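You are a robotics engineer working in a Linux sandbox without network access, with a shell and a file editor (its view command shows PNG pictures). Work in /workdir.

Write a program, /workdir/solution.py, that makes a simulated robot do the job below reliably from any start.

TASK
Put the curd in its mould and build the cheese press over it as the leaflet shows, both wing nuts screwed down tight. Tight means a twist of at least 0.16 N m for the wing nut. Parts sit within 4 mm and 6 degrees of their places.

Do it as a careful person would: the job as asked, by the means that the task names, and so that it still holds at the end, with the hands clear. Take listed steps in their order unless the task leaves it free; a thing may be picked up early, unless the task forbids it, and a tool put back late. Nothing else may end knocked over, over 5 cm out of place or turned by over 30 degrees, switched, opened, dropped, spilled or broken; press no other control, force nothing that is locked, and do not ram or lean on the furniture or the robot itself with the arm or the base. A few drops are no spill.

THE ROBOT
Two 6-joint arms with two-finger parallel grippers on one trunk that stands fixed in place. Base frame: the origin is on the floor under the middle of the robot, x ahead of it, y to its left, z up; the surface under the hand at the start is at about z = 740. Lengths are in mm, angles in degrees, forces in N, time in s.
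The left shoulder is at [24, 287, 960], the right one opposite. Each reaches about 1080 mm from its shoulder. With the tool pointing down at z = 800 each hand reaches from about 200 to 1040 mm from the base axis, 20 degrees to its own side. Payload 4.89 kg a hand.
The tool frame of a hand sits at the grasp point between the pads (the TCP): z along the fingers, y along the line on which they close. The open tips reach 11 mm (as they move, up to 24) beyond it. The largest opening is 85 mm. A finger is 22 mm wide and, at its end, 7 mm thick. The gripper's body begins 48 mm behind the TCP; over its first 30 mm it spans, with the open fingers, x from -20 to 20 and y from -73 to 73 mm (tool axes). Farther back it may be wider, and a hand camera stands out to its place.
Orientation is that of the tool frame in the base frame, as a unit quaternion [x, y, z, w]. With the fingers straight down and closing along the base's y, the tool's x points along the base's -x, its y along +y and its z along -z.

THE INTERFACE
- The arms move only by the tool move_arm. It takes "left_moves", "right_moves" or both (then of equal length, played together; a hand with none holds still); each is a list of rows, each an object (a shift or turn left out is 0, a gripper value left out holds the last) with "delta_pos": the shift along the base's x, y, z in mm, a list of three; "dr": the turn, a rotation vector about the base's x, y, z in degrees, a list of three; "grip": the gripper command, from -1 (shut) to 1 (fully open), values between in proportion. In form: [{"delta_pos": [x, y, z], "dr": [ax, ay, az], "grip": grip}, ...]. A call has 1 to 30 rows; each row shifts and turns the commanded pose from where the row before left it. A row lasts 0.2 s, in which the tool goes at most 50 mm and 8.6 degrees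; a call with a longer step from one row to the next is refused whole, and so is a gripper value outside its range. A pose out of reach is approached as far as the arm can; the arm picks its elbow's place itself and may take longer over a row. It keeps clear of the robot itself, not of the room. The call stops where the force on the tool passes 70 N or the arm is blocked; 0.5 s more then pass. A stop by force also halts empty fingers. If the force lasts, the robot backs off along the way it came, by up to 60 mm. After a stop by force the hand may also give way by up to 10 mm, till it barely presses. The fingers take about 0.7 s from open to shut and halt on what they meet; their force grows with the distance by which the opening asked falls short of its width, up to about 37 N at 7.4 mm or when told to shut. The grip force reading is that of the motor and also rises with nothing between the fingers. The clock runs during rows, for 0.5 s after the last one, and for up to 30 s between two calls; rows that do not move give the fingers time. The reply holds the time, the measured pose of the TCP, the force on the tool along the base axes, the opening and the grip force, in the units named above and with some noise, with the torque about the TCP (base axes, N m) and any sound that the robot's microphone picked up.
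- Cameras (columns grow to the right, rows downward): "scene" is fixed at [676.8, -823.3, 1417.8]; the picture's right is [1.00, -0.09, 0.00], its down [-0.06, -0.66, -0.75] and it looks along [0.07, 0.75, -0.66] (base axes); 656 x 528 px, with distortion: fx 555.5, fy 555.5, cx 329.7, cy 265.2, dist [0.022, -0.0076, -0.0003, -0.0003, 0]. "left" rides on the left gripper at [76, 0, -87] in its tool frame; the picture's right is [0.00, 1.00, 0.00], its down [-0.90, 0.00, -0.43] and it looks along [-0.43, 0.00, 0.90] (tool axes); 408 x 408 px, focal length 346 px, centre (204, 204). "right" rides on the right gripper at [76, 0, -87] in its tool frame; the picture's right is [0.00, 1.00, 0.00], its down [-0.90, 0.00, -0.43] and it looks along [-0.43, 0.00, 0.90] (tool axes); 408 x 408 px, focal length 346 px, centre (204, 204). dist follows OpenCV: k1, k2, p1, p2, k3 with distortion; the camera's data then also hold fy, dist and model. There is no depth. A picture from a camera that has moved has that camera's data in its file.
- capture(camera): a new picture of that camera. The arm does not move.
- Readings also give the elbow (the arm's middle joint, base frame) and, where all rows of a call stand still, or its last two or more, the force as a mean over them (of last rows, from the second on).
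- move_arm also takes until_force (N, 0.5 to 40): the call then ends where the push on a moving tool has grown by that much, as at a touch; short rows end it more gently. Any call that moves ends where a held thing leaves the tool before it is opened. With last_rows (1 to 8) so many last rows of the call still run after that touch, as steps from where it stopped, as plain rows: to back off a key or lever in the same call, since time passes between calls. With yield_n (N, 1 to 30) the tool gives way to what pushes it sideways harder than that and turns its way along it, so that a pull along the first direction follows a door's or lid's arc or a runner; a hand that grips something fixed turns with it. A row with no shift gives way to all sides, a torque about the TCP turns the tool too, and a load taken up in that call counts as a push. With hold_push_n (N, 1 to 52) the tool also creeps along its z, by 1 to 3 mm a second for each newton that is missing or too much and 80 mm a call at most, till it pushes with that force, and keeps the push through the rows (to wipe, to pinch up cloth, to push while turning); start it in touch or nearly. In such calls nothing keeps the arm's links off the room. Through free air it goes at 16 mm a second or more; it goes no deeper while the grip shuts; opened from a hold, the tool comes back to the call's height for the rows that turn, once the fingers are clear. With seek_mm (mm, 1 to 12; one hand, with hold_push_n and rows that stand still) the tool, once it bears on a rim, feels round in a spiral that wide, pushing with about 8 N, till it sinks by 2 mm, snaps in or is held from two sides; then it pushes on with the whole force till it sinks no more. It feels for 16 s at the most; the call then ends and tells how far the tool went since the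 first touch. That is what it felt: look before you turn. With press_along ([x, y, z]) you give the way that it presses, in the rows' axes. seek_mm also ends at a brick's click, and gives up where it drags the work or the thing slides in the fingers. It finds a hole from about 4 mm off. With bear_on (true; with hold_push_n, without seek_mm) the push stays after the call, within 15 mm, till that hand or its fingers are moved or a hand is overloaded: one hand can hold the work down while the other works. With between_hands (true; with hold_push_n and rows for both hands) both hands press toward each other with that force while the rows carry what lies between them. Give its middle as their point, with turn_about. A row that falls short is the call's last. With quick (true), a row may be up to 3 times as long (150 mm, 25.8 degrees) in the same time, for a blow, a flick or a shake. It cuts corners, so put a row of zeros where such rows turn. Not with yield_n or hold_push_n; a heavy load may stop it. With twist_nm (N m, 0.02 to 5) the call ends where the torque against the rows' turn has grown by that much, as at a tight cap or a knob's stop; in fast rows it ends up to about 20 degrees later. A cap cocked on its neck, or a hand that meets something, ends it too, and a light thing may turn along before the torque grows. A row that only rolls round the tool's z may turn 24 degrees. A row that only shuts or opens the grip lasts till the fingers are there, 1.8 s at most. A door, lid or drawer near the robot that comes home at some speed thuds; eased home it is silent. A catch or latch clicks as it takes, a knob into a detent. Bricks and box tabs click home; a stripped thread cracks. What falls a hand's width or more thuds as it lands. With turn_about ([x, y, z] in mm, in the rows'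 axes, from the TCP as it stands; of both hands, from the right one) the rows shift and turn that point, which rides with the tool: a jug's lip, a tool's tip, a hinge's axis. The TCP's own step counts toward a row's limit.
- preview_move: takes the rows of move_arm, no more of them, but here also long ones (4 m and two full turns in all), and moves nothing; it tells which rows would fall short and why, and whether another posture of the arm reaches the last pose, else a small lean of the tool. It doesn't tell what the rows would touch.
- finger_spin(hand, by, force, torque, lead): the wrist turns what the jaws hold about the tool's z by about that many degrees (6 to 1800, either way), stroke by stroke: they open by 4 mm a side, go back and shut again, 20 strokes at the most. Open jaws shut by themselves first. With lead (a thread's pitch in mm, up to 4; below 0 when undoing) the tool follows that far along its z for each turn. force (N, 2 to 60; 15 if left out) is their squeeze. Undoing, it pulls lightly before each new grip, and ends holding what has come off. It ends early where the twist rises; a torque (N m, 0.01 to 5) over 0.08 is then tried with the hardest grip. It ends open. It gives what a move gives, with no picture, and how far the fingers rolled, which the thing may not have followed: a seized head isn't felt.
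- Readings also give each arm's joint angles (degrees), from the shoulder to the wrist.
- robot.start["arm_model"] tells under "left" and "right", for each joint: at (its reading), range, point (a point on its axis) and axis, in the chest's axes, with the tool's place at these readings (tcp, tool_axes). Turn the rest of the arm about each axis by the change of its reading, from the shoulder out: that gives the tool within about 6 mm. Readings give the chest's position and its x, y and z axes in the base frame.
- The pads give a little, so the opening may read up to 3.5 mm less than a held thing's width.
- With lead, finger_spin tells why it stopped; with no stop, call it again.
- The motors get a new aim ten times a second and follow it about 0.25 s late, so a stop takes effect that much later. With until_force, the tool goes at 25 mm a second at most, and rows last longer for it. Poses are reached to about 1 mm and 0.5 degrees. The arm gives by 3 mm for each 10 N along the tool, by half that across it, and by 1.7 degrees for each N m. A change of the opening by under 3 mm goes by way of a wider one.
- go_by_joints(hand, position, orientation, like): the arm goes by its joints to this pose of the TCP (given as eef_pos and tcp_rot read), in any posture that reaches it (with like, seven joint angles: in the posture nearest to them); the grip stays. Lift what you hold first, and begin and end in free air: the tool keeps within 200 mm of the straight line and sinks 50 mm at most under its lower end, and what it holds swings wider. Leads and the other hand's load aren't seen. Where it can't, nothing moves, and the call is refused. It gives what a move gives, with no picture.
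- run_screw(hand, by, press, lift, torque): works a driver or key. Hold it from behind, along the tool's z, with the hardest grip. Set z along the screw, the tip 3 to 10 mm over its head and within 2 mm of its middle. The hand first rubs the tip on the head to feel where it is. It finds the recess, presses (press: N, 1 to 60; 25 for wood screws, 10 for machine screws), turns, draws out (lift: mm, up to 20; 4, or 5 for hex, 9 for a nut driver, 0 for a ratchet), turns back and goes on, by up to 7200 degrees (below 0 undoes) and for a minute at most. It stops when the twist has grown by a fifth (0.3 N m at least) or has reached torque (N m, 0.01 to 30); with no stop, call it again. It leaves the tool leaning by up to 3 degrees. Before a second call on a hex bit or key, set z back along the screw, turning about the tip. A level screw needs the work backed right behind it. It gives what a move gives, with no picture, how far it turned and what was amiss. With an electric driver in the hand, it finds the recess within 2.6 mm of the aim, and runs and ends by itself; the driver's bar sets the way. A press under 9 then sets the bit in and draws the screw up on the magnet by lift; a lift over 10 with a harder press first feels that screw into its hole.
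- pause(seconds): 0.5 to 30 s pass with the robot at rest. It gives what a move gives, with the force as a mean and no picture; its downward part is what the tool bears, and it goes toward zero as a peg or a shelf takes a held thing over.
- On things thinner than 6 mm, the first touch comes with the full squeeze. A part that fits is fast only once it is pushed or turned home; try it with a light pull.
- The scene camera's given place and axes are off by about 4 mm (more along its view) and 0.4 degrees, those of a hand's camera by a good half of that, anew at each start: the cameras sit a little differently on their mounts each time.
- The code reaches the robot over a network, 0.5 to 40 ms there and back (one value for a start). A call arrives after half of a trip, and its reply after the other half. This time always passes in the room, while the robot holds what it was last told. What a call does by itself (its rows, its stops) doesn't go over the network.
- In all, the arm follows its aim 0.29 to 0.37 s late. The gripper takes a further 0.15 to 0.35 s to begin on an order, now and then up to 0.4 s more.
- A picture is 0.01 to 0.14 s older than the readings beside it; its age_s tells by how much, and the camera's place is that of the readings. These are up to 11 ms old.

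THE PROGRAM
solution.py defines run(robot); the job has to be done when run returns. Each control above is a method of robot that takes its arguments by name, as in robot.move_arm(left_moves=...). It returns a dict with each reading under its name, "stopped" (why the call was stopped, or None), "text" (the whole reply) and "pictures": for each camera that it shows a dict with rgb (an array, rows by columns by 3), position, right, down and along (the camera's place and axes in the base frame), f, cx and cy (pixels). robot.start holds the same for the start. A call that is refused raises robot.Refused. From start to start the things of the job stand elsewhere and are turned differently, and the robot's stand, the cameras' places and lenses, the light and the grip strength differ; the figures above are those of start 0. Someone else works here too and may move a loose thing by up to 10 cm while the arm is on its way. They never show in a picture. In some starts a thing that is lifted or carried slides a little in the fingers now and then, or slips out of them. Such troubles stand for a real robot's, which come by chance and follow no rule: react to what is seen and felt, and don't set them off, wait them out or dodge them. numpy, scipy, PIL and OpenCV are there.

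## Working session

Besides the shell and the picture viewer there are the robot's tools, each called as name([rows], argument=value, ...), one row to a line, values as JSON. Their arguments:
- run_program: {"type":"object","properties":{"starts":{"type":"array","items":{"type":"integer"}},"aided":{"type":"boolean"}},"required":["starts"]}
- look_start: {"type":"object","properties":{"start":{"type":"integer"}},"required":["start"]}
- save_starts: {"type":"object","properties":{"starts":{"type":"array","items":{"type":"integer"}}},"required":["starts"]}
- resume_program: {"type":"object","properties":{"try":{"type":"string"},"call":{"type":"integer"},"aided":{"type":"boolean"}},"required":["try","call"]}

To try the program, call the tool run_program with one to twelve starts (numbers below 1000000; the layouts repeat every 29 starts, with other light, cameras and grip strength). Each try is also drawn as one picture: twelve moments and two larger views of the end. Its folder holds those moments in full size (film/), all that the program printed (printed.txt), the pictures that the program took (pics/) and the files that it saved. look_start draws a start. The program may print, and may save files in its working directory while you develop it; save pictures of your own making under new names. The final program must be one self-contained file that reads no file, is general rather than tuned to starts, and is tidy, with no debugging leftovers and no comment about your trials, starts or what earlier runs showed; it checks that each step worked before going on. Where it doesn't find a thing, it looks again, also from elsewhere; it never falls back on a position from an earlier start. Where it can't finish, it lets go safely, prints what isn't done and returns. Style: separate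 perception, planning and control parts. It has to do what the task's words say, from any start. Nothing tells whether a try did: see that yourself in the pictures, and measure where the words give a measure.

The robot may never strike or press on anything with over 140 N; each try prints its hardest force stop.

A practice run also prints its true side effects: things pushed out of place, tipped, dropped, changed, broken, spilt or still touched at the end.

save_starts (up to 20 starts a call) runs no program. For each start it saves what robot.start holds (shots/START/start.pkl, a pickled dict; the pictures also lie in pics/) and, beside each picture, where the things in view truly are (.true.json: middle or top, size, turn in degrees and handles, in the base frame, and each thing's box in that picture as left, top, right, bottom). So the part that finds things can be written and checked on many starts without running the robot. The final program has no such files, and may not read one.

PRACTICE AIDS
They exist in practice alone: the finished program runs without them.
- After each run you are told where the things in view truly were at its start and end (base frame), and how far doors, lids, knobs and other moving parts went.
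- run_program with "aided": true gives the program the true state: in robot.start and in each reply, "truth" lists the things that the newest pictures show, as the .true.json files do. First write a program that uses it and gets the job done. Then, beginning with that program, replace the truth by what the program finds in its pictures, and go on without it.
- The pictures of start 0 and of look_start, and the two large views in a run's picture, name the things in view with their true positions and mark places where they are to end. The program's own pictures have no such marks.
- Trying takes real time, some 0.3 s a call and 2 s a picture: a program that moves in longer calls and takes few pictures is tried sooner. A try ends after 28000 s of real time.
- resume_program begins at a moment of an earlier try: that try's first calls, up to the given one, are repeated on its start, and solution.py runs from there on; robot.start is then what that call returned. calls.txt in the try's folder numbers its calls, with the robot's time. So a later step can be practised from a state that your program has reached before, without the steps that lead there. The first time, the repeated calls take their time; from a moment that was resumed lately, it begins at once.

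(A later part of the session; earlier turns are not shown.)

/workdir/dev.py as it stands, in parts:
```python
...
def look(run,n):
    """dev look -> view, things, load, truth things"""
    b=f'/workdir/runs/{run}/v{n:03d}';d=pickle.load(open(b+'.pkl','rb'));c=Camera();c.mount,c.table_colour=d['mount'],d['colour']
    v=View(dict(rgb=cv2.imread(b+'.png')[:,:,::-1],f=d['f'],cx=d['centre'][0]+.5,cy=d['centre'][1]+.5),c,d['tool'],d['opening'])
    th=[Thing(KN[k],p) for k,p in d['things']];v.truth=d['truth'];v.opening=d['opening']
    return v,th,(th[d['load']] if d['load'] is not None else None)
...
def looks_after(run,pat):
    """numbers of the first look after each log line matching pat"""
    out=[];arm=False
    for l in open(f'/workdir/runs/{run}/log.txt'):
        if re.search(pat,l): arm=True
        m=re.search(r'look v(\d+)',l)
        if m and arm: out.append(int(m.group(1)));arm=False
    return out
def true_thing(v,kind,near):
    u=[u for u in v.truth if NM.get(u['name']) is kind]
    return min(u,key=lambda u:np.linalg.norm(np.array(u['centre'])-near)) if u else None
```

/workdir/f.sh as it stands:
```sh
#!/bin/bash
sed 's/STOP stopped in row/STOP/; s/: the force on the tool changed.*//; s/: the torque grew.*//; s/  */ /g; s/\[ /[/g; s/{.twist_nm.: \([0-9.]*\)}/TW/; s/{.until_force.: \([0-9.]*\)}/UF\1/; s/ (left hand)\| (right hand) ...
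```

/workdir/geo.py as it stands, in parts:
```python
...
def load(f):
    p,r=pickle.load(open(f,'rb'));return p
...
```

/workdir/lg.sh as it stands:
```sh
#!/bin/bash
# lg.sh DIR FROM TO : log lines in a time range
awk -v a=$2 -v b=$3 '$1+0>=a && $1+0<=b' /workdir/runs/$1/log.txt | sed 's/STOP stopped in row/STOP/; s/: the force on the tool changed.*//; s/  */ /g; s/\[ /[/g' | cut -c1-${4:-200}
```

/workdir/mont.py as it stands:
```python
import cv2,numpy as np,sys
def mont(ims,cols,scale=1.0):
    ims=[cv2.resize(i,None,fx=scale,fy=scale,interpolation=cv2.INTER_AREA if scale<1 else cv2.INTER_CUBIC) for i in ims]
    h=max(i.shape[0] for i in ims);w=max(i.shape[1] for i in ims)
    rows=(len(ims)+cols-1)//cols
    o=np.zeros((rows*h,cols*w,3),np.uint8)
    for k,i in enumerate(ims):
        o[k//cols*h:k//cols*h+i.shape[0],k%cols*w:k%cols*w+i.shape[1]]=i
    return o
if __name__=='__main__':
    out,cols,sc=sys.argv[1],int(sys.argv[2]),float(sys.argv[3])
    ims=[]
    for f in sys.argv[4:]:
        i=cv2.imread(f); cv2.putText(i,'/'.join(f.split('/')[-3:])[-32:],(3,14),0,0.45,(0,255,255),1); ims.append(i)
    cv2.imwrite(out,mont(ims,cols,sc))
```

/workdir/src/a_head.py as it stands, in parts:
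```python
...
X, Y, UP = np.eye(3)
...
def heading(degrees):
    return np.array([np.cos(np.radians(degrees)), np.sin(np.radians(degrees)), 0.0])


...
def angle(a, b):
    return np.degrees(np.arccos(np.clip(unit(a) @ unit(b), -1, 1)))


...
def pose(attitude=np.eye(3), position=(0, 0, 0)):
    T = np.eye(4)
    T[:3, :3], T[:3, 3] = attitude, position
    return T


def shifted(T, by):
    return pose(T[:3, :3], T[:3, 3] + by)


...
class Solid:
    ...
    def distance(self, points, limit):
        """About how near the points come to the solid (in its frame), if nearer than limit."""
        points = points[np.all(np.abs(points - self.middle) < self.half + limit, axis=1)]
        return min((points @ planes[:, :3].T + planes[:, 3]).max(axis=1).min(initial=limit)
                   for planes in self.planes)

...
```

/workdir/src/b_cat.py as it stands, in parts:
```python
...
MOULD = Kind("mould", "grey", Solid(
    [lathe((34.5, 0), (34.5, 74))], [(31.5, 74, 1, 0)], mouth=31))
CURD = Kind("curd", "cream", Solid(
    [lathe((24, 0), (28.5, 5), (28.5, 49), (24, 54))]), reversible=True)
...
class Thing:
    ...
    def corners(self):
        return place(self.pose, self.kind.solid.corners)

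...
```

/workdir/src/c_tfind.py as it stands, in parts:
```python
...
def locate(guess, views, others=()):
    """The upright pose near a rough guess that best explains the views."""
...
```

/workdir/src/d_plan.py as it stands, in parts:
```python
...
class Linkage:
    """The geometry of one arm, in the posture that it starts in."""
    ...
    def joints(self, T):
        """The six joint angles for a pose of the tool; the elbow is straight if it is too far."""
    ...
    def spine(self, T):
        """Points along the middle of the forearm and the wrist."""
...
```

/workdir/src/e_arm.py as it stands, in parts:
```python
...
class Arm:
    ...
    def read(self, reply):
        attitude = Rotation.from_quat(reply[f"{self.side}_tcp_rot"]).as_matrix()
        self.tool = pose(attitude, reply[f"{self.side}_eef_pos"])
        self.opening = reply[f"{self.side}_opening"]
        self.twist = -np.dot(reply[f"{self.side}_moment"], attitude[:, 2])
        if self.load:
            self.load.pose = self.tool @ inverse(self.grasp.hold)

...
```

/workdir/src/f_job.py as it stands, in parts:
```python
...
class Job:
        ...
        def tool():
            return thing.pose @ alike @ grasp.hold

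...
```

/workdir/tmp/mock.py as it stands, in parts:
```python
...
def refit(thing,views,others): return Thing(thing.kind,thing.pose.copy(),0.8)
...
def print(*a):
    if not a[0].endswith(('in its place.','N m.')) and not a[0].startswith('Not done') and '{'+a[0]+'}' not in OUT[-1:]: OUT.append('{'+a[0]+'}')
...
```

```bash
cd /workdir && n=$(grep -n "> start_nut" runs/019_start5/log.txt | head -1 | cut -d: -f1); sed -n "$((n-3)),$((n+62))p" runs/019_start5/log.txt | ./f.sh 150
```

```text
 889.4 c518 r n1 d[-0.8 -0.1 1.1] a0.2 -> [766.9 -86. 988.8] F[-0.2 0.6 -0.9] M[0.04, -0.02, 0.01] w15.8 g35.3 
 890.3 c519 r n1 d[-0.2 -0.2 -0.4] a0.3 -> [766.3 -86.8 988.8] F[-0.6 0.3 -1.1] M[0.0, 0.03, -0.01] w15.8 g36.3 
 891.2 c520 r n1 d[0.2 0.4 -0.4] a0.2 -> [766.7 -86.1 988.4] F[0.5 0.1 -1.1] M[-0.01, -0.01, 0.0] w15.8 g36.0 
 891.2 c520 > start_nut wing nut
 892.5 c521 r n3 d[0. 0. -8.2] UF3.0 -> [767.4 -86.7 984.1] F[0.5 -0.4 0.3] M[0.02, 0.02, 0.0] w15.8 g35.8 STOP 3
 896.0 c523 r n6 d[0. 0. 0.] a90.0 {'hold_push_n': 4} -> [767.7 -86.5 983.8] F[0.8 4.1 4.1] M[0.01, 0.04, 0.05] w15.8 g35.8 
 897.9 c524 r n6 d[0. 0. 0.] a90.0 {'hold_push_n': 4} -> [767.8 -86.7 983.5] F[4.4 3.2 3.2] M[-0.03, -0.02, -0.03] w15.8 g35.8 
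 899.8 c525 r n6 d[0. 0. 0.] a90.0 {'hold_push_n': 4} -> [767.5 -86.9 983.1] F[-0.4 0.2 4.8] M[-0.02, 0.0, 0.05] w15.8 g35.9 
 901.1 c526 r n2 d[0. 0. 4.] UF3.0 -> [767.5 -86.9 983.1] F[0.7 0.8 -0.9] M[-0.01, -0.05, 0.0] w15.8 g36.1 STOP 2
 903.5 c528 r n1 d[0.1 0. 0. ] -> [767.5 -86.9 983.1] F[-3. -0.2 0.3] M[0.03, -0.03, -0.01] w15.8 g35.8 
 903.5 c528 > screw wing nut 
 905.0 c529 r n1 d[0. 0. 0.] -> [768.5 -87.3 983.1] F[-0.1 0.1 0.3] M[0.02, 0.02, 0.0] w53.9 g0.0 
 907.3 c530 r n8 d[0. 0. 0.] a179.9 -> [768.2 -87.3 982.7] F[-0.2 0.1 0.4] M[-0.02, 0.02, -0.01] w53.9 g0.0 
 908.2 c531 r n1 d[-0.4 0.3 0.8] a0.2 -> [767.3 -87.1 983.8] F[0.1 -0.4 0. ] M[-0.02, -0.02, -0.02] w53.9 g0.1 
 909.7 c532 r n1 d[0. 0. 0.] -> [767.4 -87.2 983.8] F[-0.5 0.3 0.8] M[-0.03, -0.02, 0.01] w20.9 g0.1 
 913.5 c533 r n16 d[0. 0. 0.] a228.9 TW -> [766.9 -86.9 983.8] F[1.5 -0.1 0.2] M[-0.04, -0.03, 0.03] w21.1 g1.1 
 915.0 c534 r n1 d[0. 0. 0.] -> [766.9 -86.9 983.7] F[0. -1. -0.2] M[0.02, -0.01, -0.02] w54.0 g0.1 
 917.8 c535 r n10 d[0. 0. 0.] a217.0 -> [767.1 -87.5 983.4] F[-1. -0.8 0.4] M[0.02, 0.03, 0.01] w54.0 g0.0 
 918.7 c536 r n1 d[0.4 0.5 -0.1] a0.2 -> [767.5 -86.5 983.8] F[0.2 0. -0.4] M[0.01, 0.02, 0.0] w54.0 g0.1 
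 920.2 c537 r n1 d[0. 0. 0.] -> [767.4 -86.6 983.8] F[-1.3 -0.1 0.3] M[0.01, 0.01, 0.04] w21.3 g0.0 
 923.9 c538 r n15 d[0. 0. 0.] a217.2 TW -> [767.9 -86.7 983.5] F[-0.5 0.4 -0.5] M[0.05, -0.01, 0.04] w21.5 g0.9 
 925.4 c539 r n1 d[0. 0. 0.] -> [767.9 -86.7 983.5] F[-0.4 -0.2 0.9] M[0.0, 0.02, 0.02] w54.6 g0.1 
 928.1 c540 r n10 d[0. 0. 0.] a217.0 -> [767.1 -86.3 983.3] F[-0.6 0.6 0. ] M[0.02, -0.01, 0.01] w54.6 g0.1 
 929.0 c541 r n1 d[0.4 -0.4 -0.5] a0.2 -> [767.6 -86.7 983.4] F[0.2 0.6 0.3] M[-0.01, -0.04, 0.01] w54.6 g0.0 
 930.5 c542 r n1 d[0. 0. 0.] -> [767.6 -86.7 983.4] F[0.7 -0.3 0.4] M[0.03, 0.0, -0.04] w21.1 g0.0 
 934.2 c543 r n15 d[0. 0. 0.] a217.1 TW -> [767.6 -87.1 982.5] F[0.6 -0.3 -0.9] M[-0.06, 0.03, 0.06] w21.8 g0.7 
 935.5 c544 r n1 d[0. 0. 0.] -> [767.6 -87.1 982.5] F[0.2 1.2 0.1] M[0.0, -0.01, 0.01] w53.6 g0.1 
 938.1 c545 r n10 d[0. 0. 0.] a217.0 -> [767.6 -87.1 982.4] F[0.4 0.4 0.3] M[0.0, 0.0, 0.01] w53.6 g0.1 
 939.6 c546 r n1 d[0. 0. 0.] -> [767.6 -87.1 982.4] F[0.3 0.3 0.1] M[0.0, 0.01, 0.06] w20.7 g0.1 
 943.3 c547 r n15 d[0. 0. 0.] a217.0 TW -> [768. -86.9 983.5] F[-2.3 0.7 0.3] M[0.02, 0.05, 0.06] w20.7 g1.0 
 944.8 c548 r n1 d[0. 0. 0.] -> [768. -86.9 983.5] F[-0.4 0.6 0.2] M[0.01, 0.0, 0.01] w54.0 g0.2 
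 947.5 c549 r n10 d[0. 0. 0.] a217.0 -> [768.4 -87.1 983.4] F[-0.1 0.7 0.2] M[0.01, -0.01, -0.01] w54.0 g0.1 
 948.4 c550 r n1 d[-0.5 0.2 -1.4] a0.3 -> [767.4 -86.7 982.6] F[-0.8 -0.2 -0.2] M[0.0, 0.01, -0.01] w54.0 g0.1 
 949.9 c551 r n1 d[0. 0. 0.] -> [767.4 -86.8 982. ] F[-0.6 0.3 -0.8] M[-0.03, -0.01, 0.01] w20.8 g0.0 
 953.6 c552 r n15 d[0. 0. 0.] a216.2 TW -> [767.9 -86.4 981.6] F[1.2 0.9 -0.1] M[0.02, -0.03, 0.04] w21.1 g0.9 
 955.1 c553 r n1 d[0. 0. 0.] -> [767.9 -86.4 981.6] F[-0.1 1.1 0. ] M[-0.03, 0.0, -0.01] w54.5 g0.1 
 957.9 c554 r n10 d[0. 0. 0.] a216.9 -> [767.3 -86.3 981.6] F[-0.9 0.2 0.1] M[-0.01, -0.03, -0.02] w54.5 g0.1 
 958.8 c555 r n1 d[0.2 -0.4 -0.6] a0.1 -> [767.1 -87.3 980.4] F[-0.3 0.5 0.1] M[0.0, 0.0, 0.02] w53.9 g0.2 
 959.6 c556 r n1 d[0.4 0.3 0.2] a0.1 -> [767.3 -86.4 980.6] F[-0.1 0. 0.1] M[-0.01, 0.02, -0.01] w53.9 g0.1 
 961.1 c557 r n1 d[0. 0. 0.] -> [767.3 -86.4 980.6] F[-0.4 -0.2 -0.1] M[-0.02, -0.03, 0.01] w20.9 g0.0 
 964.8 c558 r n15 d[0. 0. 0.] a217.6 TW -> [767.4 -87. 981.5] F[0.1 0.2 0.1] M[-0.04, 0.0, 0.07] w21.6 g1.5 
 966.5 c559 r n1 d[0. 0. 0.] -> [767.4 -87. 981.5] F[-0.7 0.7 0.4] M[0.0, 0.0, -0.02] w54.3 g0.1 
 968.0 c560 r n4 d[0. 0. 45.] -> [767.3 -85.7 1026.4] F[1.1 -0.6 0.6] M[-0.02, 0.02, 0.01] w54.3 g0.0 
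 968.0 c560 ## The wing nut is in its place.
 968.0 c560 > fill wing nut
 968.0 c560 > lay_out wing nut
 968.0 c560 > pinch wing nut w42/61 lean0
 974.9 c561 r n25 d[-317.3 -394.3 43.6] a150.7 -> [452.8 -482.7 1069.7] F[-0.1 0.1 1.1] M[-0.03, -0.01, 0.01] w54.3 g0.0 
 982.3 c562 l n30 d[103.1 -499.4 -105. ] a7.2 -> [552.4 -19.2 962.5] F[-0.5 0. -0.2] M[0.01, 0.04, -0.02] w61.2 g0.1 
 986.0 c563 l n15 d[44.2 -214. -145.1] a3.1 -> [595. -235.4 816.8] F[-0.6 0.3 0.1] M[-0.01, 0.0, 0.01] w61.2 g0.2 
 987.0 c565 look v101 [595. -235.4 816.8] F[0.5 0.1 -0.6] M[0.01, 0.0, 0.04]
 987.0 c565 refit wing nut q0.81 [603.1 -235.2 751. ] z740.0 tilt0.0 yaw-100.6 | err[0.1 -0.2 0. ] foot740.0 tilt0 yaw-101.0
 988.0 c566 l n1 d[1.5 0.9 0.2] a0.2 -> [597.2 -233.8 817.2] F[-0.2 -1. 0. ] M[-0.03, -0.03, -0.01] w61.2 g0.1 
 990.9 c567 l n11 d[-0. -0.3 -43.1] a0.3 UF5 -> [597.8 -234.5 776.6] F[0.3 -0.2 0.5] M[-0.01, 0.0, -0.01] w61.2 g0.0 
 991.9 c569 look v102 [597.9 -234.6 776.6] F[-0.3 1.2 -0.5] M[-0.01, 0.0, -0.02]
 991.9 c569 refit wing nut q0.80 [603.1 -235. 751. ] z740.0 tilt0.0 yaw-100.9 | err[0.1 0. 0. ] foot740.0 tilt0 yaw-101.0
 992.9 c570 l n1 d[-0.5 0.5 -3.1] a0.4 -> [597.9 -234.5 775.4] F[0.2 -0.3 0. ] M[0.02, 0.03, -0.03] w61.2 g0.1 
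 993.8 c571 l n1 d[-0.5 0.5 -2.3] a0.2 -> [597.5 -234.7 775.3] F[-0.7 0.5 -0.2] M[0.01, -0.02, 0.0] w61.2 g0.1 
 994.7 c572 l n1 d[-0.2 0.6 -2.2] a0.3 -> [597.8 -234.6 775. ] F[-0.4 0.3 0.1] M[0.01, 0.02, 0.01] w61.2 g0.1 
 995.6 c573 l n1 d[-0.4 0.5 -2. ] a0.1 -> [597.6 -235. 775.2] F[0.2 0.4 0.6] M[-0.01, -0.03, -0.01] w61.2 g0.0 
 996.5 c574 l n1 d[-0.3 0.8 -2.1] a0.2 -> [597.8 -235.3 775.4] F[-0.1 0. 0.4] M[-0.03, -0.01, 0.03] w61.2 g0.0 
 997.4 c575 l n1 d[-0.4 1. -2.3] a0.3 -> [596.8 -235.4 775.9] F[0.4 0. 0.5] M[0.01, 0.01, 0.01] w61.2 g0.0 
 998.2 c576 l n1 d[0.3 1.1 -2.6] a0.5 -> [597.8 -235.7 777.1] F[-0.2 0.2 0. ] M[-0.02, 0.0, 0.0] w61.2 g0.1 STOP 1: the arm was blocked (forearm on so
 998.2 c576 ## The left arm has met something.
 998.2 c576 > fill wing nut
 998.2 c576 > lay_out wing nut
```

```bash
cd /workdir && export OMP_NUM_THREADS=1 OPENBLAS_NUM_THREADS=1 && grep -h "blocked" runs/01[5-9]_start*/log.txt | cut -c100-300; cat > tmp/q5.py <<'E'
exec(open('dev.py').read())
v,th,ld=look('019_start5',102)
d=pickle.load(open('shots/5/start.pkl','rb'))
link=Linkage(np.add(d['chest position'],d['arm_model']['left']['point'][0]));print(link.shoulder,link.joints(v.tool),angle(v.tool[:3,2],-UP))
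sp=link.spine(v.tool)
for t in th:
    ds=[np.linalg.norm(t.corners[:,None]-p,axis=-1).min() for p in sp]
    g=t.distance(sp,120)
    if g<110: print(t.kind.name,t.middle,g,min(ds),np.argmin(ds))
print(sp[::6],sp[-1])
E
python3 tmp/q5.py; ls runs/019_start5 runs/019_start5/film | grep -v '^v[0-9]'; sed -n 575,580p runs/019_start5/calls.txt | cut -c1-250
```

```text
1, 0.04, -0.01] w85.1 g0.2 STOP stopped in row 25 (left hand): the arm was blocked; the commanded pose is now the measured one 
2, -0.01, -0.01] w85.1 g0.1 STOP stopped in row 24 (left hand): the arm was blocked; the commanded pose is now the measured one 
.03, 0.01] w85.1 g0.1 STOP stopped in row 25 (left hand): the arm was blocked; the commanded pose is now the measured one 
 0.01, 0.02] w85.1 g0.1 STOP stopped in row 23 (left hand): the arm was blocked; the commanded pose is now the measured one 
1, -0.01, 0.01] w85.1 g0.1 STOP stopped in row 23 (left hand): the arm was blocked; the commanded pose is now the measured one 
3, 0.01, -0.02] w85.1 g0.1 STOP stopped in row 23 (left hand): the arm was blocked; the commanded pose is now the measured one 
1, -0.03, 0.0] w85.1 g0.1 STOP stopped in row 23 (left hand): the arm was blocked; the commanded pose is now the measured one 
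, -0.03, 0.0] w85.1 g0.1 STOP stopped in row 22 (left hand): the arm was blocked; the commanded pose is now the measured one 
1, 0.0, 0.01] w85.0 g0.0 STOP stopped in row 24 (left hand): the arm was blocked; the commanded pose is now the measured one 
.01, -0.01] w85.0 g0.0 STOP stopped in row 23 (left hand): the arm was blocked; the commanded pose is now the measured one 
.04, -0.01] w85.0 g0.0 STOP stopped in row 24 (left hand): the arm was blocked (forearm on something outside); the commanded pose is now the measured one 
 0.02, -0.01] w85.0 g0.1 STOP stopped in row 24 (left hand): the arm was blocked; the commanded pose is now the measured one 
, 0.01, 0.01] w85.0 g0.0 STOP stopped in row 23 (left hand): the arm was blocked; the commanded pose is now the measured one 
01, -0.04, 0.03] w85.0 g0.1 STOP stopped in row 22 (left hand): the arm was blocked; the commanded pose is now the measured one 
3, 0.02, -0.01] w85.0 g0.1 STOP stopped in row 23 (left hand): the arm was blocked; the commanded pose is now the measured one 
01, 0.0, -0.02] w85.0 g0.0 STOP stopped in row 22 (left hand): the arm was blocked; the commanded pose is now the measured one 
0, 0.0] w61.2 g0.1 STOP stopped in row 1 (left hand): the arm was blocked (forearm on something outside); the commanded pose is now the measured one 
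[ 60.  420.1 960.1] [ 41.45  61.05  51.11 112.55  89.86  30.9 ] 0.4130648286257818
bar [691.44 -69.81 936.  ] 73.9113568667583 75.3144869630555 13
base [691.04 -70.68 850.  ] 58.95220518809947 59.537090494534844 11
spring [615.61 -54.87 914.  ] 90.41439758901333 90.5160478227712 11
washer [615.84 -53.78 946.5 ] 68.91484169510011 68.92511356345477 11
[[ 338.74  173.9  1165.8 ]
 [ 487.15   42.81 1085.14]
 [ 610.83  -66.43 1017.92]
 [ 562.44 -121.22 1017.92]
 [ 522.12 -166.87 1017.92]
 [ 563.   -202.97 1018.29]] [ 597.07 -233.07 1018.59]
runs/019_start5:
bench.pkl
calls.txt
film
film.png
log.txt
pics
printed.txt
solution.py

runs/019_start5/film:
00_0s.png
01_39s.png
02_89s.png
03_138s.png
04_245s.png
05_341s.png
06_525s.png
07_727s.png
08_898s.png
09_1050s.png
10_1292s.png
11_1507s.png
575 997.4 s move_arm
576 998.2 s move_arm
577 1002.0 s move_arm
578 1003.1 s pause
579 1003.1 s capture
580 1004.0 s move_arm
```

View /workdir/runs/019_start5/film/09_1050s.png

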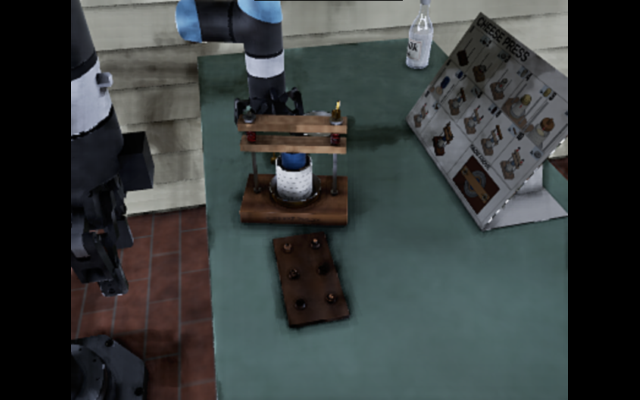

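```bash
cd /workdir && grep -l "blocked" runs/01[3-9]_start*/log.txt | tr '\n' ' '; n=$(grep -n "left arm has met" runs/019_start5/log.txt | head -1 | cut -d: -f1); sed -n "$((n+1)),$((n+24))p" runs/019_start5/log.txt | ./f.sh 150
```

```text
runs/016_start20/log.txt runs/016_start24/log.txt runs/019_start5/log.txt  998.2 c576 > fill wing nut
 998.2 c576 > lay_out wing nut
 998.2 c576 > pinch wing nut w42/61 lean10
1002.0 c577 l n9 d[15.4 -1.2 39.1] a10.7 -> [612. -235.3 814.7] F[-0.4 1. -0.3] M[-0.03, -0.03, 0.01] w61.2 g0.0 
1003.1 c579 look v103 [612.1 -235.3 814.7] F[-0.2 0.5 0.4] M[-0.02, 0.0, -0.01]
1003.1 c579 refit wing nut q0.81 [603.2 -234.9 751. ] z740.0 tilt0.0 yaw-100.7 | err[0.2 0.1 0. ] foot740.0 tilt0 yaw-101.0
1004.0 c580 l n1 d[0.8 -1.1 1.1] a0.2 -> [613.1 -236.7 814.6] F[0.3 -0.6 0.2] M[0.05, -0.01, 0.04] w61.2 g0.1 
1006.9 c581 l n11 d[-7.2 1.3 -40.7] a0.3 UF5 -> [606.3 -235.4 775.7] F[-0.3 -0.7 -0.1] M[-0.06, 0.0, -0.01] w61.2 g0.1 
1008.0 c583 look v104 [606.3 -235.5 775.9] F[-0.5 -0.2 1. ] M[-0.01, -0.03, 0.02]
1008.0 c583 refit wing nut q0.82 [603. -234.9 751. ] z740.0 tilt0.0 yaw-101.0 | err[0. 0.1 0. ] foot740.0 tilt0 yaw-101.0
1009.0 c584 l n1 d[-0.6 0.1 -2.8] a0.5 -> [606.4 -235.6 772.9] F[-0.4 0.3 0. ] M[-0.01, -0.04, -0.03] w61.2 g0.0 
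1009.9 c585 l n1 d[-0.7 0.1 -0.7] a0.2 -> [605. -236.6 771.8] F[0.1 -0.8 0.6] M[0.02, -0.01, 0.02] w61.2 g0.1 
1010.8 c586 l n1 d[0.3 0.8 0.1] a0.2 -> [605.1 -236.6 771.8] F[-0.3 0.1 0.9] M[-0.01, -0.01, -0.05] w61.2 g0.0 
1011.6 c587 l n1 d[0.2 0.8 0.1] a0.2 -> [605.6 -234.5 770.7] F[-1.4 0.6 0. ] M[0.01, -0.02, 0.01] w61.2 g0.2 
1012.5 c588 l n1 d[-0.1 -0.6 0.9] a0.1 -> [605.4 -235.4 771.9] F[-0.7 -1.1 1. ] M[0.0, -0.01, -0.02] w61.2 g0.1 
1014.7 c589 l n1 d[0. 0. 0.] -> [605.4 -235.5 772. ] F[-0.1 0.2 -1.1] M[0.02, 0.02, -0.03] w41.9 g36.0 
1016.2 c590 l n4 d[0. 0. 15.] UF12.0 -> [605.2 -235.2 787.8] F[0.1 -0.1 0. ] M[0.0, 0.01, 0.07] w41.9 g35.8 
1016.2 c590 > set_down 
1022.2 c591 l n26 d[59.2 318.7 14.1] a0.2 -> [661.3 84.2 799.8] F[-0.6 0.1 0.2] M[0.03, 0.02, -0.02] w41.9 g35.8 
1023.2 c593 look v105 [661.3 84.2 800.1] F[-0.2 0.1 -1. ] M[0.0, -0.02, 0.05]
1023.2 c593 refit_held wing nut q0.85 [658.9 84.8 779.4] z768.4 tilt0.3 yaw-100.9 | err[-0.1 -0.2 0.4] foot768.0 tilt0 yaw-101.0
1024.3 c594 l n1 d[2.1 -0.5 -2.4] a0.2 -> [665.2 83.6 798.4] F[0. 0.6 -0.4] M[0.0, 0.01, 0.01] w41.9 g35.5 
1026.7 c595 l n8 d[0. 0. -30.] UF3.0 -> [665.9 83.7 772. ] F[0.5 -0.1 1.4] M[-0.01, 0.0, -0.03] w41.9 g35.3 STOP 8
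1029.6 c597 l n1 d[0. 0. 0.] -> [665.9 83.7 772. ] F[0.8 1.4 -0.5] M[-0.05, 0.02, 0.01] w61.1 g0.0 
```

```bash
cd /workdir && ./lg.sh 019_start3 1255 1372 | grep -v -E "n1 d\[[^]]*\] a0\.[0-9] -> .*w5[345]" | ./f.sh 140 | sed 's/d\[0. 0. 0.\]//'
```

```text
1258.2 c666 l n25  a98.8 TW -> [802.2 47.5 978.9] F[-0.7 -0.7 0.3] M[-0.01, 0.0, 0.02] w21.3 g0.9 
1260.9 c668 l n4 d[-0.1 0. 45. ] -> [801.1 47.6 1024. ] F[0.7 -0.5 -0.1] M[-0.02, -0.01, -0.02] w53.9 g0.1 
1260.9 c668 > reach_nut wing nut
1267.6 c669 l n30 d[-89.4 -0.3 -2.3] a124.0 -> [712.2 47.3 1021.5] F[-0.1 0.5 -0.5] M[0.05, 0.01, -0.03] w53.9 g0.0 
1272.7 c670 l n22 d[-63.8 -0.2 0. ] a88.6 -> [648.3 47.4 1021.7] F[-0.2 -0.2 0.4] M[0.01, 0.0, -0.04] w53.9 g0.2 
1273.7 c672 look v106 [648.3 47.4 1021.6] F[0. 0.1 0. ] M[0.02, 0.02, 0.05]
1273.7 c672 refit base q0.88 [724.4 47.5 850. ] z740.0 tilt0.0 yaw0.0 | err[-0.6 -0.5 -0. ] foot740.0 tilt0 yaw0.0
1277.5 c674 l n11 d[-0.4 0.6 -43.3] a0.1 UF5 -> [647.9 48.3 978.9] F[-0.3 -0.4 -0.7] M[0.02, 0.01, 0.0] w53.9 g0.0 
1277.5 c674 > screw wing nut 
1282.2 c679 l n1  -> [647.2 47.8 976.9] F[0.2 -0.3 0. ] M[0.0, -0.01, 0.02] w21.1 g0.1 
1285.3 c680 l n30  a117.9 TW -> [647.1 47.7 976.7] F[0.4 -0.7 -0.3] M[-0.01, 0.02, 0.0] w21.1 g0.0 STOP 13
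1285.3 c680 > bear_on 
1286.1 c681 l n1  a1.5 -> [647. 47.9 976.7] F[-0.7 -0.2 -0.1] M[-0.01, 0.01, 0.0] w21.7 g1.6 
1287.0 c682 l n1  a1.5 -> [647. 47.9 976.7] F[-0.7 0.7 -0.7] M[-0.02, -0.01, 0.1] w22.3 g2.5 
1287.8 c683 l n1  a1.5 -> [647. 47.9 976.7] F[0.8 0.1 0.8] M[-0.01, -0.03, 0.18] w22.3 g3.5 
1288.7 c684 l n1  a1.5 -> [647. 47.9 976.6] F[-0.1 -0.5 -0.5] M[-0.03, -0.01, 0.16] w23.0 g3.2 
1289.6 c685 l n1  a1.5 -> [647. 47.9 976.6] F[0.3 -0.1 -0.2] M[0.02, -0.03, 0.2] w23.0 g3.6 
1290.4 c686 l n1  a1.5 -> [647. 47.9 976.6] F[0.2 0.7 0.5] M[0.01, 0.0, 0.25] w23.0 g3.1 
1294.4 c690 l n1  a1.5 -> [647. 47.9 976.6] F[-0.3 0.4 0.5] M[-0.04, 0.03, 0.23] w23.0 g4.2 
1295.2 c691 l n1  a1.5 -> [647. 47.9 976.6] F[-0.4 -0.2 0. ] M[-0.06, -0.01, 0.25] w23.0 g4.2 
1296.1 c692 l n1  a1.5 -> [647. 47.9 976.6] F[-0.7 0. -0.5] M[0.0, 0.03, 0.28] w23.1 g4.0 
1299.2 c695 ## A wing nut holds against 0.28 N m.
1302.1 c697 l n4 d[0.4 0.2 45. ] -> [648.1 48.5 1021. ] F[-0.7 0.9 0.8] M[0.02, -0.01, -0.03] w54.2 g0.0 
1302.1 c697 > reach_nut wing nut
1305.2 c698 l n12 d[153.3 -1. 1.7] a60.5 -> [800.2 47.7 1023.3] F[-0.4 0.1 -0.7] M[-0.02, 0.0, 0.01] w54.2 g0.0 
1306.2 c700 look v107 [800.2 47.6 1023.5] F[0.1 -0.5 0.4] M[-0.01, 0.01, 0.01]
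1306.2 c700 refit base q0.87 [725.1 47.1 850. ] z740.0 tilt0.0 yaw-0.1 | err[0.1 -0.9 -0. ] foot740.0 tilt0 yaw0.0
1310.1 c702 l n11 d[0. 0.3 -42.6] UF5 -> [802.1 46.6 979.9] F[0. 0.7 0.3] M[-0.01, 0.0, 0.05] w54.2 g0.0 
1310.1 c702 > screw wing nut 
1313.9 c706 l n1  -> [802.4 46.6 977.5] F[0.2 -0.3 -0.5] M[-0.01, 0.03, -0.03] w21.5 g0.0 
1320.0 c707 l n30  a118.1 TW -> [802.8 47.6 978.2] F[1. 1.1 -0.1] M[-0.02, -0.05, 0.06] w21.5 g0.9 STOP 27
1320.0 c707 > bear_on 
1320.9 c708 l n1  a1.5 -> [802.8 47.7 978.1] F[0. -0.1 -0.9] M[0.02, 0.01, 0.12] w22.4 g3.0 
1322.5 c709 l n1  a1.5 -> [802.8 47.7 978.1] F[0.8 0.1 -0.4] M[-0.03, -0.01, 0.15] w22.4 g3.7 
1323.4 c710 l n1  a1.5 -> [802.8 47.7 978.1] F[-0.3 0.5 -0.1] M[0.0, 0.0, 0.18] w22.6 g3.8 
1324.2 c711 l n1  a1.5 -> [802.8 47.7 978.1] F[0.5 -0.2 -0.7] M[-0.06, 0.04, 0.18] w22.6 g3.7 
1325.1 c712 l n1  a1.5 -> [802.8 47.7 978.1] F[-0.3 0.2 -0.9] M[0.0, -0.02, 0.19] w22.6 g3.9 
1326.0 c713 l n1  a1.5 -> [802.8 47.7 978.1] F[0.3 0.1 0. ] M[-0.02, 0.0, 0.25] w22.6 g4.0 
1326.8 c714 l n1  a1.5 -> [802.8 47.7 978.1] F[0.3 0.3 0. ] M[0.0, -0.01, 0.19] w22.6 g3.8 
1327.7 c715 l n1  a1.5 -> [802.8 47.7 978.1] F[0.8 0. 0.8] M[-0.01, 0.01, 0.25] w22.6 g3.6 
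1328.5 c716 l n1  a1.5 -> [802.8 47.7 978. ] F[-0.3 -1.1 -0.4] M[0.0, -0.03, 0.31] w22.6 g5.0 
1332.5 c720 l n1  a1.5 -> [802.8 47.7 978. ] F[0. 0.5 0.7] M[-0.05, 0.02, 0.3] w23.4 g4.6 
1335.6 c723 ## A wing nut holds against 0.23 N m.
1338.5 c725 l n4 d[0.1 -0.1 45. ] -> [802.1 47.2 1023.6] F[-0.2 0.8 0.1] M[0.0, 0.0, 0.01] w54.3 g0.2 
1338.5 c725 > reach_nut wing nut
1342.4 c726 l n16 d[-154. 0. -1.9] a94.2 -> [648.4 48.2 1020.9] F[0.9 -0.3 -1. ] M[-0.02, -0.02, -0.01] w54.3 g0.0 
1343.5 c728 look v108 [648.5 48.3 1020.8] F[0.2 0.5 -0.7] M[0.0, -0.02, -0.01]
1343.5 c728 refit base q0.86 [724.9 47.7 850. ] z740.0 tilt0.0 yaw0.0 | err[-0.1 -0.3 -0. ] foot740.0 tilt0 yaw0.0
1348.1 c731 l n11 d[0.3 0.2 -43. ] UF5 -> [647.9 47. 978.2] F[-0.1 -0.4 0. ] M[-0.02, 0.0, 0.02] w54.3 g0.1 
1348.1 c731 > screw wing nut 
1353.0 c736 l n1  -> [648.2 47.3 977.3] F[-0.1 0.1 0. ] M[-0.01, 0.0, -0.03] w21.3 g0.0 
1355.8 c737 l n30  a118.6 TW -> [647.8 48. 977.4] F[0.3 0.1 0.1] M[0.0, 0.02, -0.02] w21.3 g0.0 STOP 11
1355.8 c737 > bear_on 
1356.6 c738 l n1  a1.5 -> [647.8 48.1 977.4] F[0.1 0.2 -0.5] M[0.02, 0.01, 0.08] w21.8 g2.0 
1358.2 c739 l n1  a1.5 -> [647.7 48.1 977.4] F[-0.3 0.2 0.5] M[-0.01, -0.02, 0.2] w22.9 g3.9 
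1359.1 c740 l n1  a1.5 -> [647.6 48.1 977.4] F[-0.3 0.8 -0.3] M[-0.01, 0.0, 0.29] w22.8 g4.8 
1362.2 c743 ## A wing nut holds against 0.29 N m.
1365.1 c745 l n4 d[0.3 0. 45. ] -> [647.8 48.1 1022.3] F[-0.7 0.2 -0.8] M[0.01, 0.01, 0.0] w54.2 g0.0 
1365.1 c745 > finish
1370.0 c746 l n21 d[-197.8 431.9 47.7] a30.3 -> [449.6 480.5 1069.7] F[0.9 -0.4 0.3] M[0.01, -0.01, -0.01] w54.2 g0.1 
1370.0 c746 ## The press is built and tight.
```

```bash
cd /workdir && ./lg.sh 019_start2 796 814 | ./f.sh 150; echo; ./lg.sh 019_start2 915 933 | ./f.sh 150; echo; ./lg.sh 019_start5 638 651 | ./f.sh 150;  echo; ./lg.sh 019_start17 915 932 | ./f.sh 150; echo; ./lg.sh 019_start2 205 255 | ./f.sh 150
```

```text
 798.5 c443 r n25 d[255.4 301. -243.9] a12.9 -> [705.5 -174.7 826.5] F[0.9 0.4 0.3] M[0.0, 0.02, -0.02] w44.0 g0.1 
 799.5 c445 look v088 [705.2 -175. 826.3] F[-0.1 0.6 0. ] M[0.02, 0.01, -0.02]
 799.5 c445 refit washer q0.75 [706.4 -177.4 760.5] z758.0 tilt0.0 yaw17.0 | err[0.4 -0.4 0.5] foot758.0 tilt0 yaw-108.0
 800.5 c446 r n1 d[0.9 -1.6 -0.3] a0.1 -> [706.4 -177.3 825.3] F[-0.4 0.7 0.8] M[-0.01, 0.0, 0.0] w44.0 g0.1 
 803.4 c447 r n11 d[0. -0.1 -42.5] a0.2 UF5 -> [706.4 -177.7 782.7] F[0.5 -0.5 0. ] M[0.01, -0.03, 0.01] w44.0 g0.0 
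 804.4 c449 look v089 [706.4 -177.7 782.8] F[0.5 0.2 0. ] M[0.01, 0.02, -0.01]
 804.4 c449 refit washer q0.78 [706.3 -177.4 760.5] z758.0 tilt0.0 yaw17.0 | err[0.3 -0.4 0.5] foot758.0 tilt0 yaw-108.0
 805.3 c450 r n1 d[-0.1 0.2 -1.4] a0.3 -> [706. -177.5 781.1] F[0.3 0.5 -0.8] M[-0.01, -0.03, -0.02] w44.0 g0.1 
 806.8 c451 r n1 d[0. 0. 0.] -> [706. -177.5 781.2] F[0.4 -0.3 0.5] M[0.03, 0.02, -0.03] w24.9 g32.8 
 808.3 c452 r n4 d[0. 0. 15.] UF12.0 -> [706. -177.2 796.6] F[0.3 -0.2 0.4] M[-0.02, -0.03, 0.02] w24.9 g32.9 
 808.3 c452 > put_on washer
 811.8 c453 r n17 d[60.2 200.2 209.5] a34.2 -> [743.1 -54. 997.9] F[-0.7 -0.8 0. ] M[0.13, -0.03, 0.0] w0.0 g26.0 STOP 14: the held thing left the too
 813.3 c454 ## The washer has slipped from the fingers.

 918.1 c500 l n30 d[177.4 -463.8 -100. ] a57.2 -> [629. 15.9 971.2] F[0.2 0.3 0.5] M[0.0, 0.0, -0.01] w35.1 g0.1 
 920.8 c501 l n10 d[52.2 -136.4 -149.4] a16.8 -> [679. -122.5 821.6] F[0.5 -0.2 0.6] M[-0.04, 0.02, 0.01] w35.1 g0.0 
 921.8 c503 look v100 [678.9 -122.3 821.5] F[-0.3 0.6 -0.4] M[-0.01, -0.01, -0.01]
 921.8 c503 refit washer q0.84 [679.9 -122.3 753.3] z750.8 tilt0.5 yaw90.9 | err[-0.1 0.7 1.3] foot750.0 tilt180 yaw-49.0
 922.7 c504 l n1 d[1. 0.2 0.1] a0.2 -> [680.2 -121.8 821.9] F[-0.2 1. -0.2] M[-0.01, 0.01, -0.02] w35.1 g0.0 
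 925.6 c505 l n11 d[-0.1 -0.4 -43.3] a0.2 UF5 -> [679.6 -120.5 778. ] F[0.2 0. 0.4] M[0.03, 0.02, 0.0] w35.1 g0.0 
 926.6 c507 look v101 [679.7 -120.5 778.2] F[-0.4 -0.3 -0.1] M[0.02, 0.0, 0.0]
 926.6 c507 refit washer q0.83 [679.8 -122.3 753.3] z750.8 tilt0.5 yaw90.9 | err[-0.2 0.7 1.3] foot750.0 tilt180 yaw-49.0
 927.5 c508 l n1 d[0.2 -1.2 -1.1] a0.3 -> [680.3 -122.3 777. ] F[-0.5 -0.4 -0.3] M[0.03, 0.01, 0.04] w35.1 g0.0 
 929.0 c509 l n1 d[0. 0. 0.] -> [680.4 -122.4 778.7] F[0.6 0.3 3.4] M[0.04, -0.01, 0.02] w0.0 g25.9 
 930.7 c510 l n1 d[0. 0. 0.] -> [680.6 -122.5 777.6] F[-0.1 0.9 -0.8] M[0.01, 0.03, -0.02] w34.9 g0.1 
 932.2 c511 l n4 d[0.6 0.1 45. ] -> [681.5 -122.5 822.9] F[-0.6 0. -0.2] M[0.02, -0.01, -0.02] w34.9 g0.0 
 932.2 c511 ## The washer did not sit right in the fingers.
 932.2 c511 > search washer 

 638.2 c371 r n11 d[-0.2 -0.4 -43.3] a0.2 UF5 -> [649.1 -267.2 782. ] F[0. 0.3 0.5] M[0.0, 0.03, 0.01] w44.0 g0.0 
 639.3 c373 look v074 [649.1 -267.3 781.9] F[0.5 0.7 0.2] M[0.01, 0.01, -0.01]
 639.3 c373 refit washer q0.83 [649.4 -270.1 760.5] z758.0 tilt0.0 yaw-9.8 | err[0.4 -0.1 0.5] foot758.0 tilt0 yaw-90.0
 640.3 c374 r n1 d[0.2 -2. -0.8] a0.2 -> [648.3 -269.6 781.7] F[0.4 0.1 0.4] M[-0.01, -0.02, 0.0] w44.0 g0.0 
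 641.2 c375 r n1 d[0.8 -0.3 -0.6] a0.2 -> [650.1 -271. 780.1] F[-0.1 0.4 -0.2] M[0.0, 0.01, 0.0] w44.0 g0.1 
 642.1 c376 r n1 d[-0.5 0.6 0.5] a0.2 -> [649.2 -269.9 780.5] F[0.8 -0.4 -0.7] M[-0.02, 0.0, -0.03] w44.0 g0.0 
 644.0 c377 r n1 d[0. 0. 0.] -> [649.2 -269.9 780.6] F[0.2 0.2 0. ] M[0.0, -0.03, -0.04] w24.5 g35.7 
 645.5 c378 r n4 d[0. 0. 15.] UF12.0 -> [649. -271. 796.1] F[-0.4 -0.6 0.8] M[-0.01, -0.01, 0.03] w24.5 g35.5 
 645.5 c378 > put_on washer
 647.9 c379 r n18 d[117.2 185.1 209.4] a18.2 -> [675.1 -233.2 894. ] F[0.2 -0.4 -0.1] M[0.07, 0.02, 0.02] w0.1 g27.0 STOP 8: the held thing left the t
 649.5 c380 ## The washer has slipped from the fingers.

 918.5 c502 l n11 d[-9.2 24.7 -76.3] a45.5 -> [655. 116.7 809.9] F[-0.5 1.1 0.6] M[0.01, -0.03, -0.01] w51.1 g0.0 
 919.5 c504 look v105 [655.1 116.6 810.2] F[0.7 0.2 0.2] M[0.02, 0.04, 0.0]
 919.5 c504 refit bar q0.84 [659.4 123.4 748. ] z740.0 tilt0.0 yaw54.6 | err[0.4 0.4 -0. ] foot740.0 tilt0 yaw55.0
 922.5 c505 l n11 d[-0.3 0.2 -43. ] a0.3 UF5 -> [655.8 116.9 767.7] F[0.2 -0.1 -1. ] M[0.0, 0.0, -0.02] w51.1 g0.1 
 923.5 c507 look v106 [655.7 117. 767.6] F[0.1 -0.7 0.1] M[0.02, -0.01, -0.01]
 923.5 c507 refit bar q0.79 [659.2 123. 748. ] z740.0 tilt0.0 yaw54.6 | err[0.2 0. -0. ] foot740.0 tilt0 yaw55.0
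 924.4 c508 l n1 d[-0.8 -0.4 -1.6] a0.2 -> [654.7 116.9 765.7] F[-0.3 -0.5 -0.4] M[0.03, -0.01, 0.02] w51.1 g0.0 
 925.9 c509 l n1 d[0. 0. 0.] -> [654.8 116.9 765.6] F[-0.2 0.3 -0.3] M[0.06, -0.05, 0.01] w31.9 g44.1 
 927.3 c510 l n4 d[0. 0. 15.] UF12.0 -> [654.6 116.6 781.4] F[-0.5 -0.2 -0.8] M[-0.01, -0.03, 0.01] w31.9 g45.2 
 927.3 c510 > put_on bar
 929.3 c511 l n16 d[174.4 6.4 227.3] a7.3 -> [668.3 117.6 906.4] F[-0.4 -0.4 -1.4] M[-0.01, -0.06, 0.01] w0.1 g36.3 STOP 7: the held thing left the to
 930.8 c512 ## The bar has slipped from the fingers.

 205.1 c89 l n20 d[227.5 -118.9 -259.9] a34.4 -> [676.4 361.6 809.1] F[-0.5 0.6 0.3] M[-0.01, 0.01, -0.04] w23.2 g0.2 
 206.1 c91 look v027 [676.4 361.5 808.6] F[0. 0.1 -0.4] M[-0.02, -0.01, -0.03]
 206.1 c91 refit pan q0.82 [708. 294.2 750.2] z740.0 tilt0.0 yaw-7.3 | err[0. 0.2 -0.8] foot740.0 tilt0 yaw74.0
 207.1 c92 l n1 d[2. 1.1 1.4] a0.3 -> [678.8 362.7 810.8] F[0.6 0.1 0.7] M[-0.03, 0.0, -0.04] w23.2 g0.0 
 209.9 c93 l n11 d[7.9 -17.4 -38.6] a0.4 UF5 -> [686.6 344.5 773.6] F[-0.2 -0.5 0.5] M[-0.01, 0.03, -0.03] w23.2 g0.0 
 210.9 c95 look v028 [686.5 344.5 773.6] F[0.6 -0.8 -0.3] M[-0.01, -0.01, 0.02]
 210.9 c95 refit pan q0.78 [708.1 294. 750.2] z740.0 tilt0.0 yaw-7.3 | err[0.1 0. -0.8] foot740.0 tilt0 yaw74.0
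 211.9 c96 l n1 d[0.4 -0.2 -2.3] a0.1 -> [686.5 344.6 771.6] F[-0.1 -0.6 -0.1] M[-0.03, 0.03, 0.01] w23.2 g0.0 
 212.8 c97 l n1 d[0.4 -0.2 -0.9] a0.1 -> [687.4 344.4 770.5] F[-1. 0.2 -0.7] M[0.01, 0.02, 0.0] w23.2 g0.1 
 214.2 c98 l n1 d[0. 0. 0.] -> [687.4 344.3 770.5] F[0.3 0.2 0. ] M[0.04, -0.06, -0.01] w4.3 g30.1 
 215.7 c99 l n4 d[0. 0. 15.] UF12.0 -> [687.8 344.4 785.7] F[0.2 -0.8 -1. ] M[0.02, 0.01, 0.0] w4.3 g30.3 
 215.7 c99 > put_on pan
 221.0 c100 l n22 d[26.1 -219.5 46.7] a31.3 -> [714.7 125.5 830.5] F[0.8 -0.4 -0.5] M[0.01, 0.01, 0.0] w4.3 g29.7 
 222.0 c102 look v029 [714.6 125.5 830.7] F[-0.3 -0.3 -2. ] M[0.06, 0.04, 0.01]
 222.0 c102 refit_held pan q0.81 [706.5 70.9 809.7] z799.5 tilt0.4 yaw-8.5 | err[0.5 -1.1 -1.3] foot800.0 tilt0 yaw43.0
 222.0 c102 refit base q0.68 [705.9 71.9 850. ] z740.0 tilt0.0 yaw141.8 | err[-0.1 0.9 0. ] foot740.0 tilt0 yaw142.0
 223.8 c103 l n5 d[-0.8 1. -18.1] a0.5 UF3.0 -> [713.8 126. 814.5] F[0.6 -0.1 -1.5] M[0.06, 0.01, -0.01] w4.3 g30.2 
 224.7 c104 l n1 d[-0. 0.3 -1.3] a0.2 -> [712.9 126.1 813.1] F[-0.3 0.9 -1.2] M[0.05, -0.02, 0.0] w4.3 g29.8 
 225.6 c105 l n1 d[0.6 0.3 -0.3] a0.3 -> [713.1 127.1 812.2] F[0.8 0.4 -1. ] M[0.04, -0.04, -0.01] w4.3 g29.8 
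 226.5 c106 l n1 d[0.5 -0.4 0.3] a0.2 -> [713.9 125.7 811.9] F[-0.1 -0.6 -0.4] M[0.02, 0.0, -0.01] w4.3 g29.8 
 227.3 c107 l n1 d[-0.1 0.5 0.5] a0.2 -> [714.1 126.8 812.5] F[-0.7 1.1 -0.7] M[0.08, 0.0, 0.01] w4.3 g30.1 
 227.3 c107 > lower pan 
 228.2 c108 l n1 d[0. 0. -2.9] UF3.0 -> [714.1 126.7 809.3] F[-0.9 -0.6 -1.4] M[0.06, -0.02, 0.02] w4.3 g30.2 
 229.4 c109 l n2 d[0. 0. -6.2] UF3.0 -> [713.7 126.9 807.5] F[0.1 -0.2 -0.2] M[0.03, -0.01, -0.01] w4.3 g29.8 STOP 2
 232.2 c111 l n1 d[0. 0. 0.] -> [713.7 127. 807.5] F[-0.1 0.1 0.3] M[0.04, 0.0, 0.0] w13.9 g0.0 
 233.6 c112 l n4 d[2.8 20. 40.2] -> [715.4 146.6 847.8] F[-1. -0.3 0. ] M[-0.02, 0.01, 0.02] w13.9 g0.0 
 233.6 c112 > check_seated pan pan
 234.7 c114 look v030 [715.6 146.5 847.8] F[0.3 -0.1 0. ] M[0.03, 0.01, 0.02]
 234.7 c114 refit base q0.71 [705.6 72.2 850. ] z740.0 tilt0.0 yaw141.5 | err[-0.4 1.2 0. ] foot740.0 tilt0 yaw142.0
 234.7 c114 refit pan q0.65 [706.7 71.2 784.2] z774.0 tilt0.0 yaw-8.5 | err[0.7 -1.8 -1.8] foot773.0 tilt2 yaw44.0
 234.7 c114 > inspect pan
 242.3 c115 l n28 d[2.5 -75.3 33.2] a172.4 -> [719.7 73.4 881.8] F[0. 0.4 0.1] M[-0.02, 0.02, 0.0] w85.3 g0.0 
 243.3 c117 look v031 [719.5 73.4 881.8] F[0.3 -0.1 -0.3] M[0.0, 0.01, -0.02]
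 248.3 c118 l n21 d[-14.8 9. -0.8] a100.0 -> [704. 80.3 880.8] F[0. -0.2 -0.3] M[-0.02, -0.02, 0.02] w85.3 g0.0 
 249.3 c120 look v032 [704. 80.3 880.6] F[-0.2 0.4 0. ] M[0.01, 0.04, 0.0]
 253.1 c121 l n15 d[-8.7 -9.1 0.4] a80.0 -> [695.1 71.7 880.7] F[0.2 0.6 -0.9] M[-0.01, 0.02, -0.02] w85.3 g0.0 
 254.1 c123 look v033 [695. 71.8 880.8] F[0.4 0.8 -0.4] M[0.03, 0.01, -0.04]
 254.1 c123 recognise 1.4s pan q0.81 [705.4 72.8 785.5] z775.3 tilt2.1 yaw64.3 | err[-0.6 -0.2 -0.5] foot773.0 tilt2 yaw44.0
 254.1 c123 ## The pan is off its place.
 254.1 c123 > fill pan
 254.1 c123 > lay_out pan
 254.1 c123 > pinch pan w4/23 lean25
```

```bash
cd /workdir && export OMP_NUM_THREADS=1 OPENBLAS_NUM_THREADS=1 && cat > tmp/q6.py <<'E'
exec(open('dev.py').read())
import os
for d in sorted(sum([glob.glob(f'/workdir/runs/{r}_start*') for r in sys.argv[1:]],[])):
    run=os.path.basename(d);ns=looks_after(run,'> check_seated curd')
    if not ns: continue
    v,th,_=look(run,ns[0]);m=[t for t in th if t.kind is MOULD][0];c=[t for t in th if t.kind is CURD][0]
    c.pose=pose(position=(*m.pose[:2,3],782));u=true_thing(v,MOULD,m.middle);oth=[t for t in th if t is not m]
    a=refit(m,[v],th);b=locate(m,[v],oth)
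    opts=[refit(Thing(MOULD,shifted(m.pose,3.5*heading(k))),[v],oth) for k in range(0,360,60)]+[a]
    o=max(opts,key=lambda t:t.quality)
    print(run.ljust(12),'moved',(u['centre']-m.middle)[:2].round(1),*[f"| {(t.middle-u['centre'])[:2].round(1)} q{t.quality:.2f}" for t in(a,b,o)])
E
python3 tmp/q6.py 017 018 019
```

```text
(no output)
```

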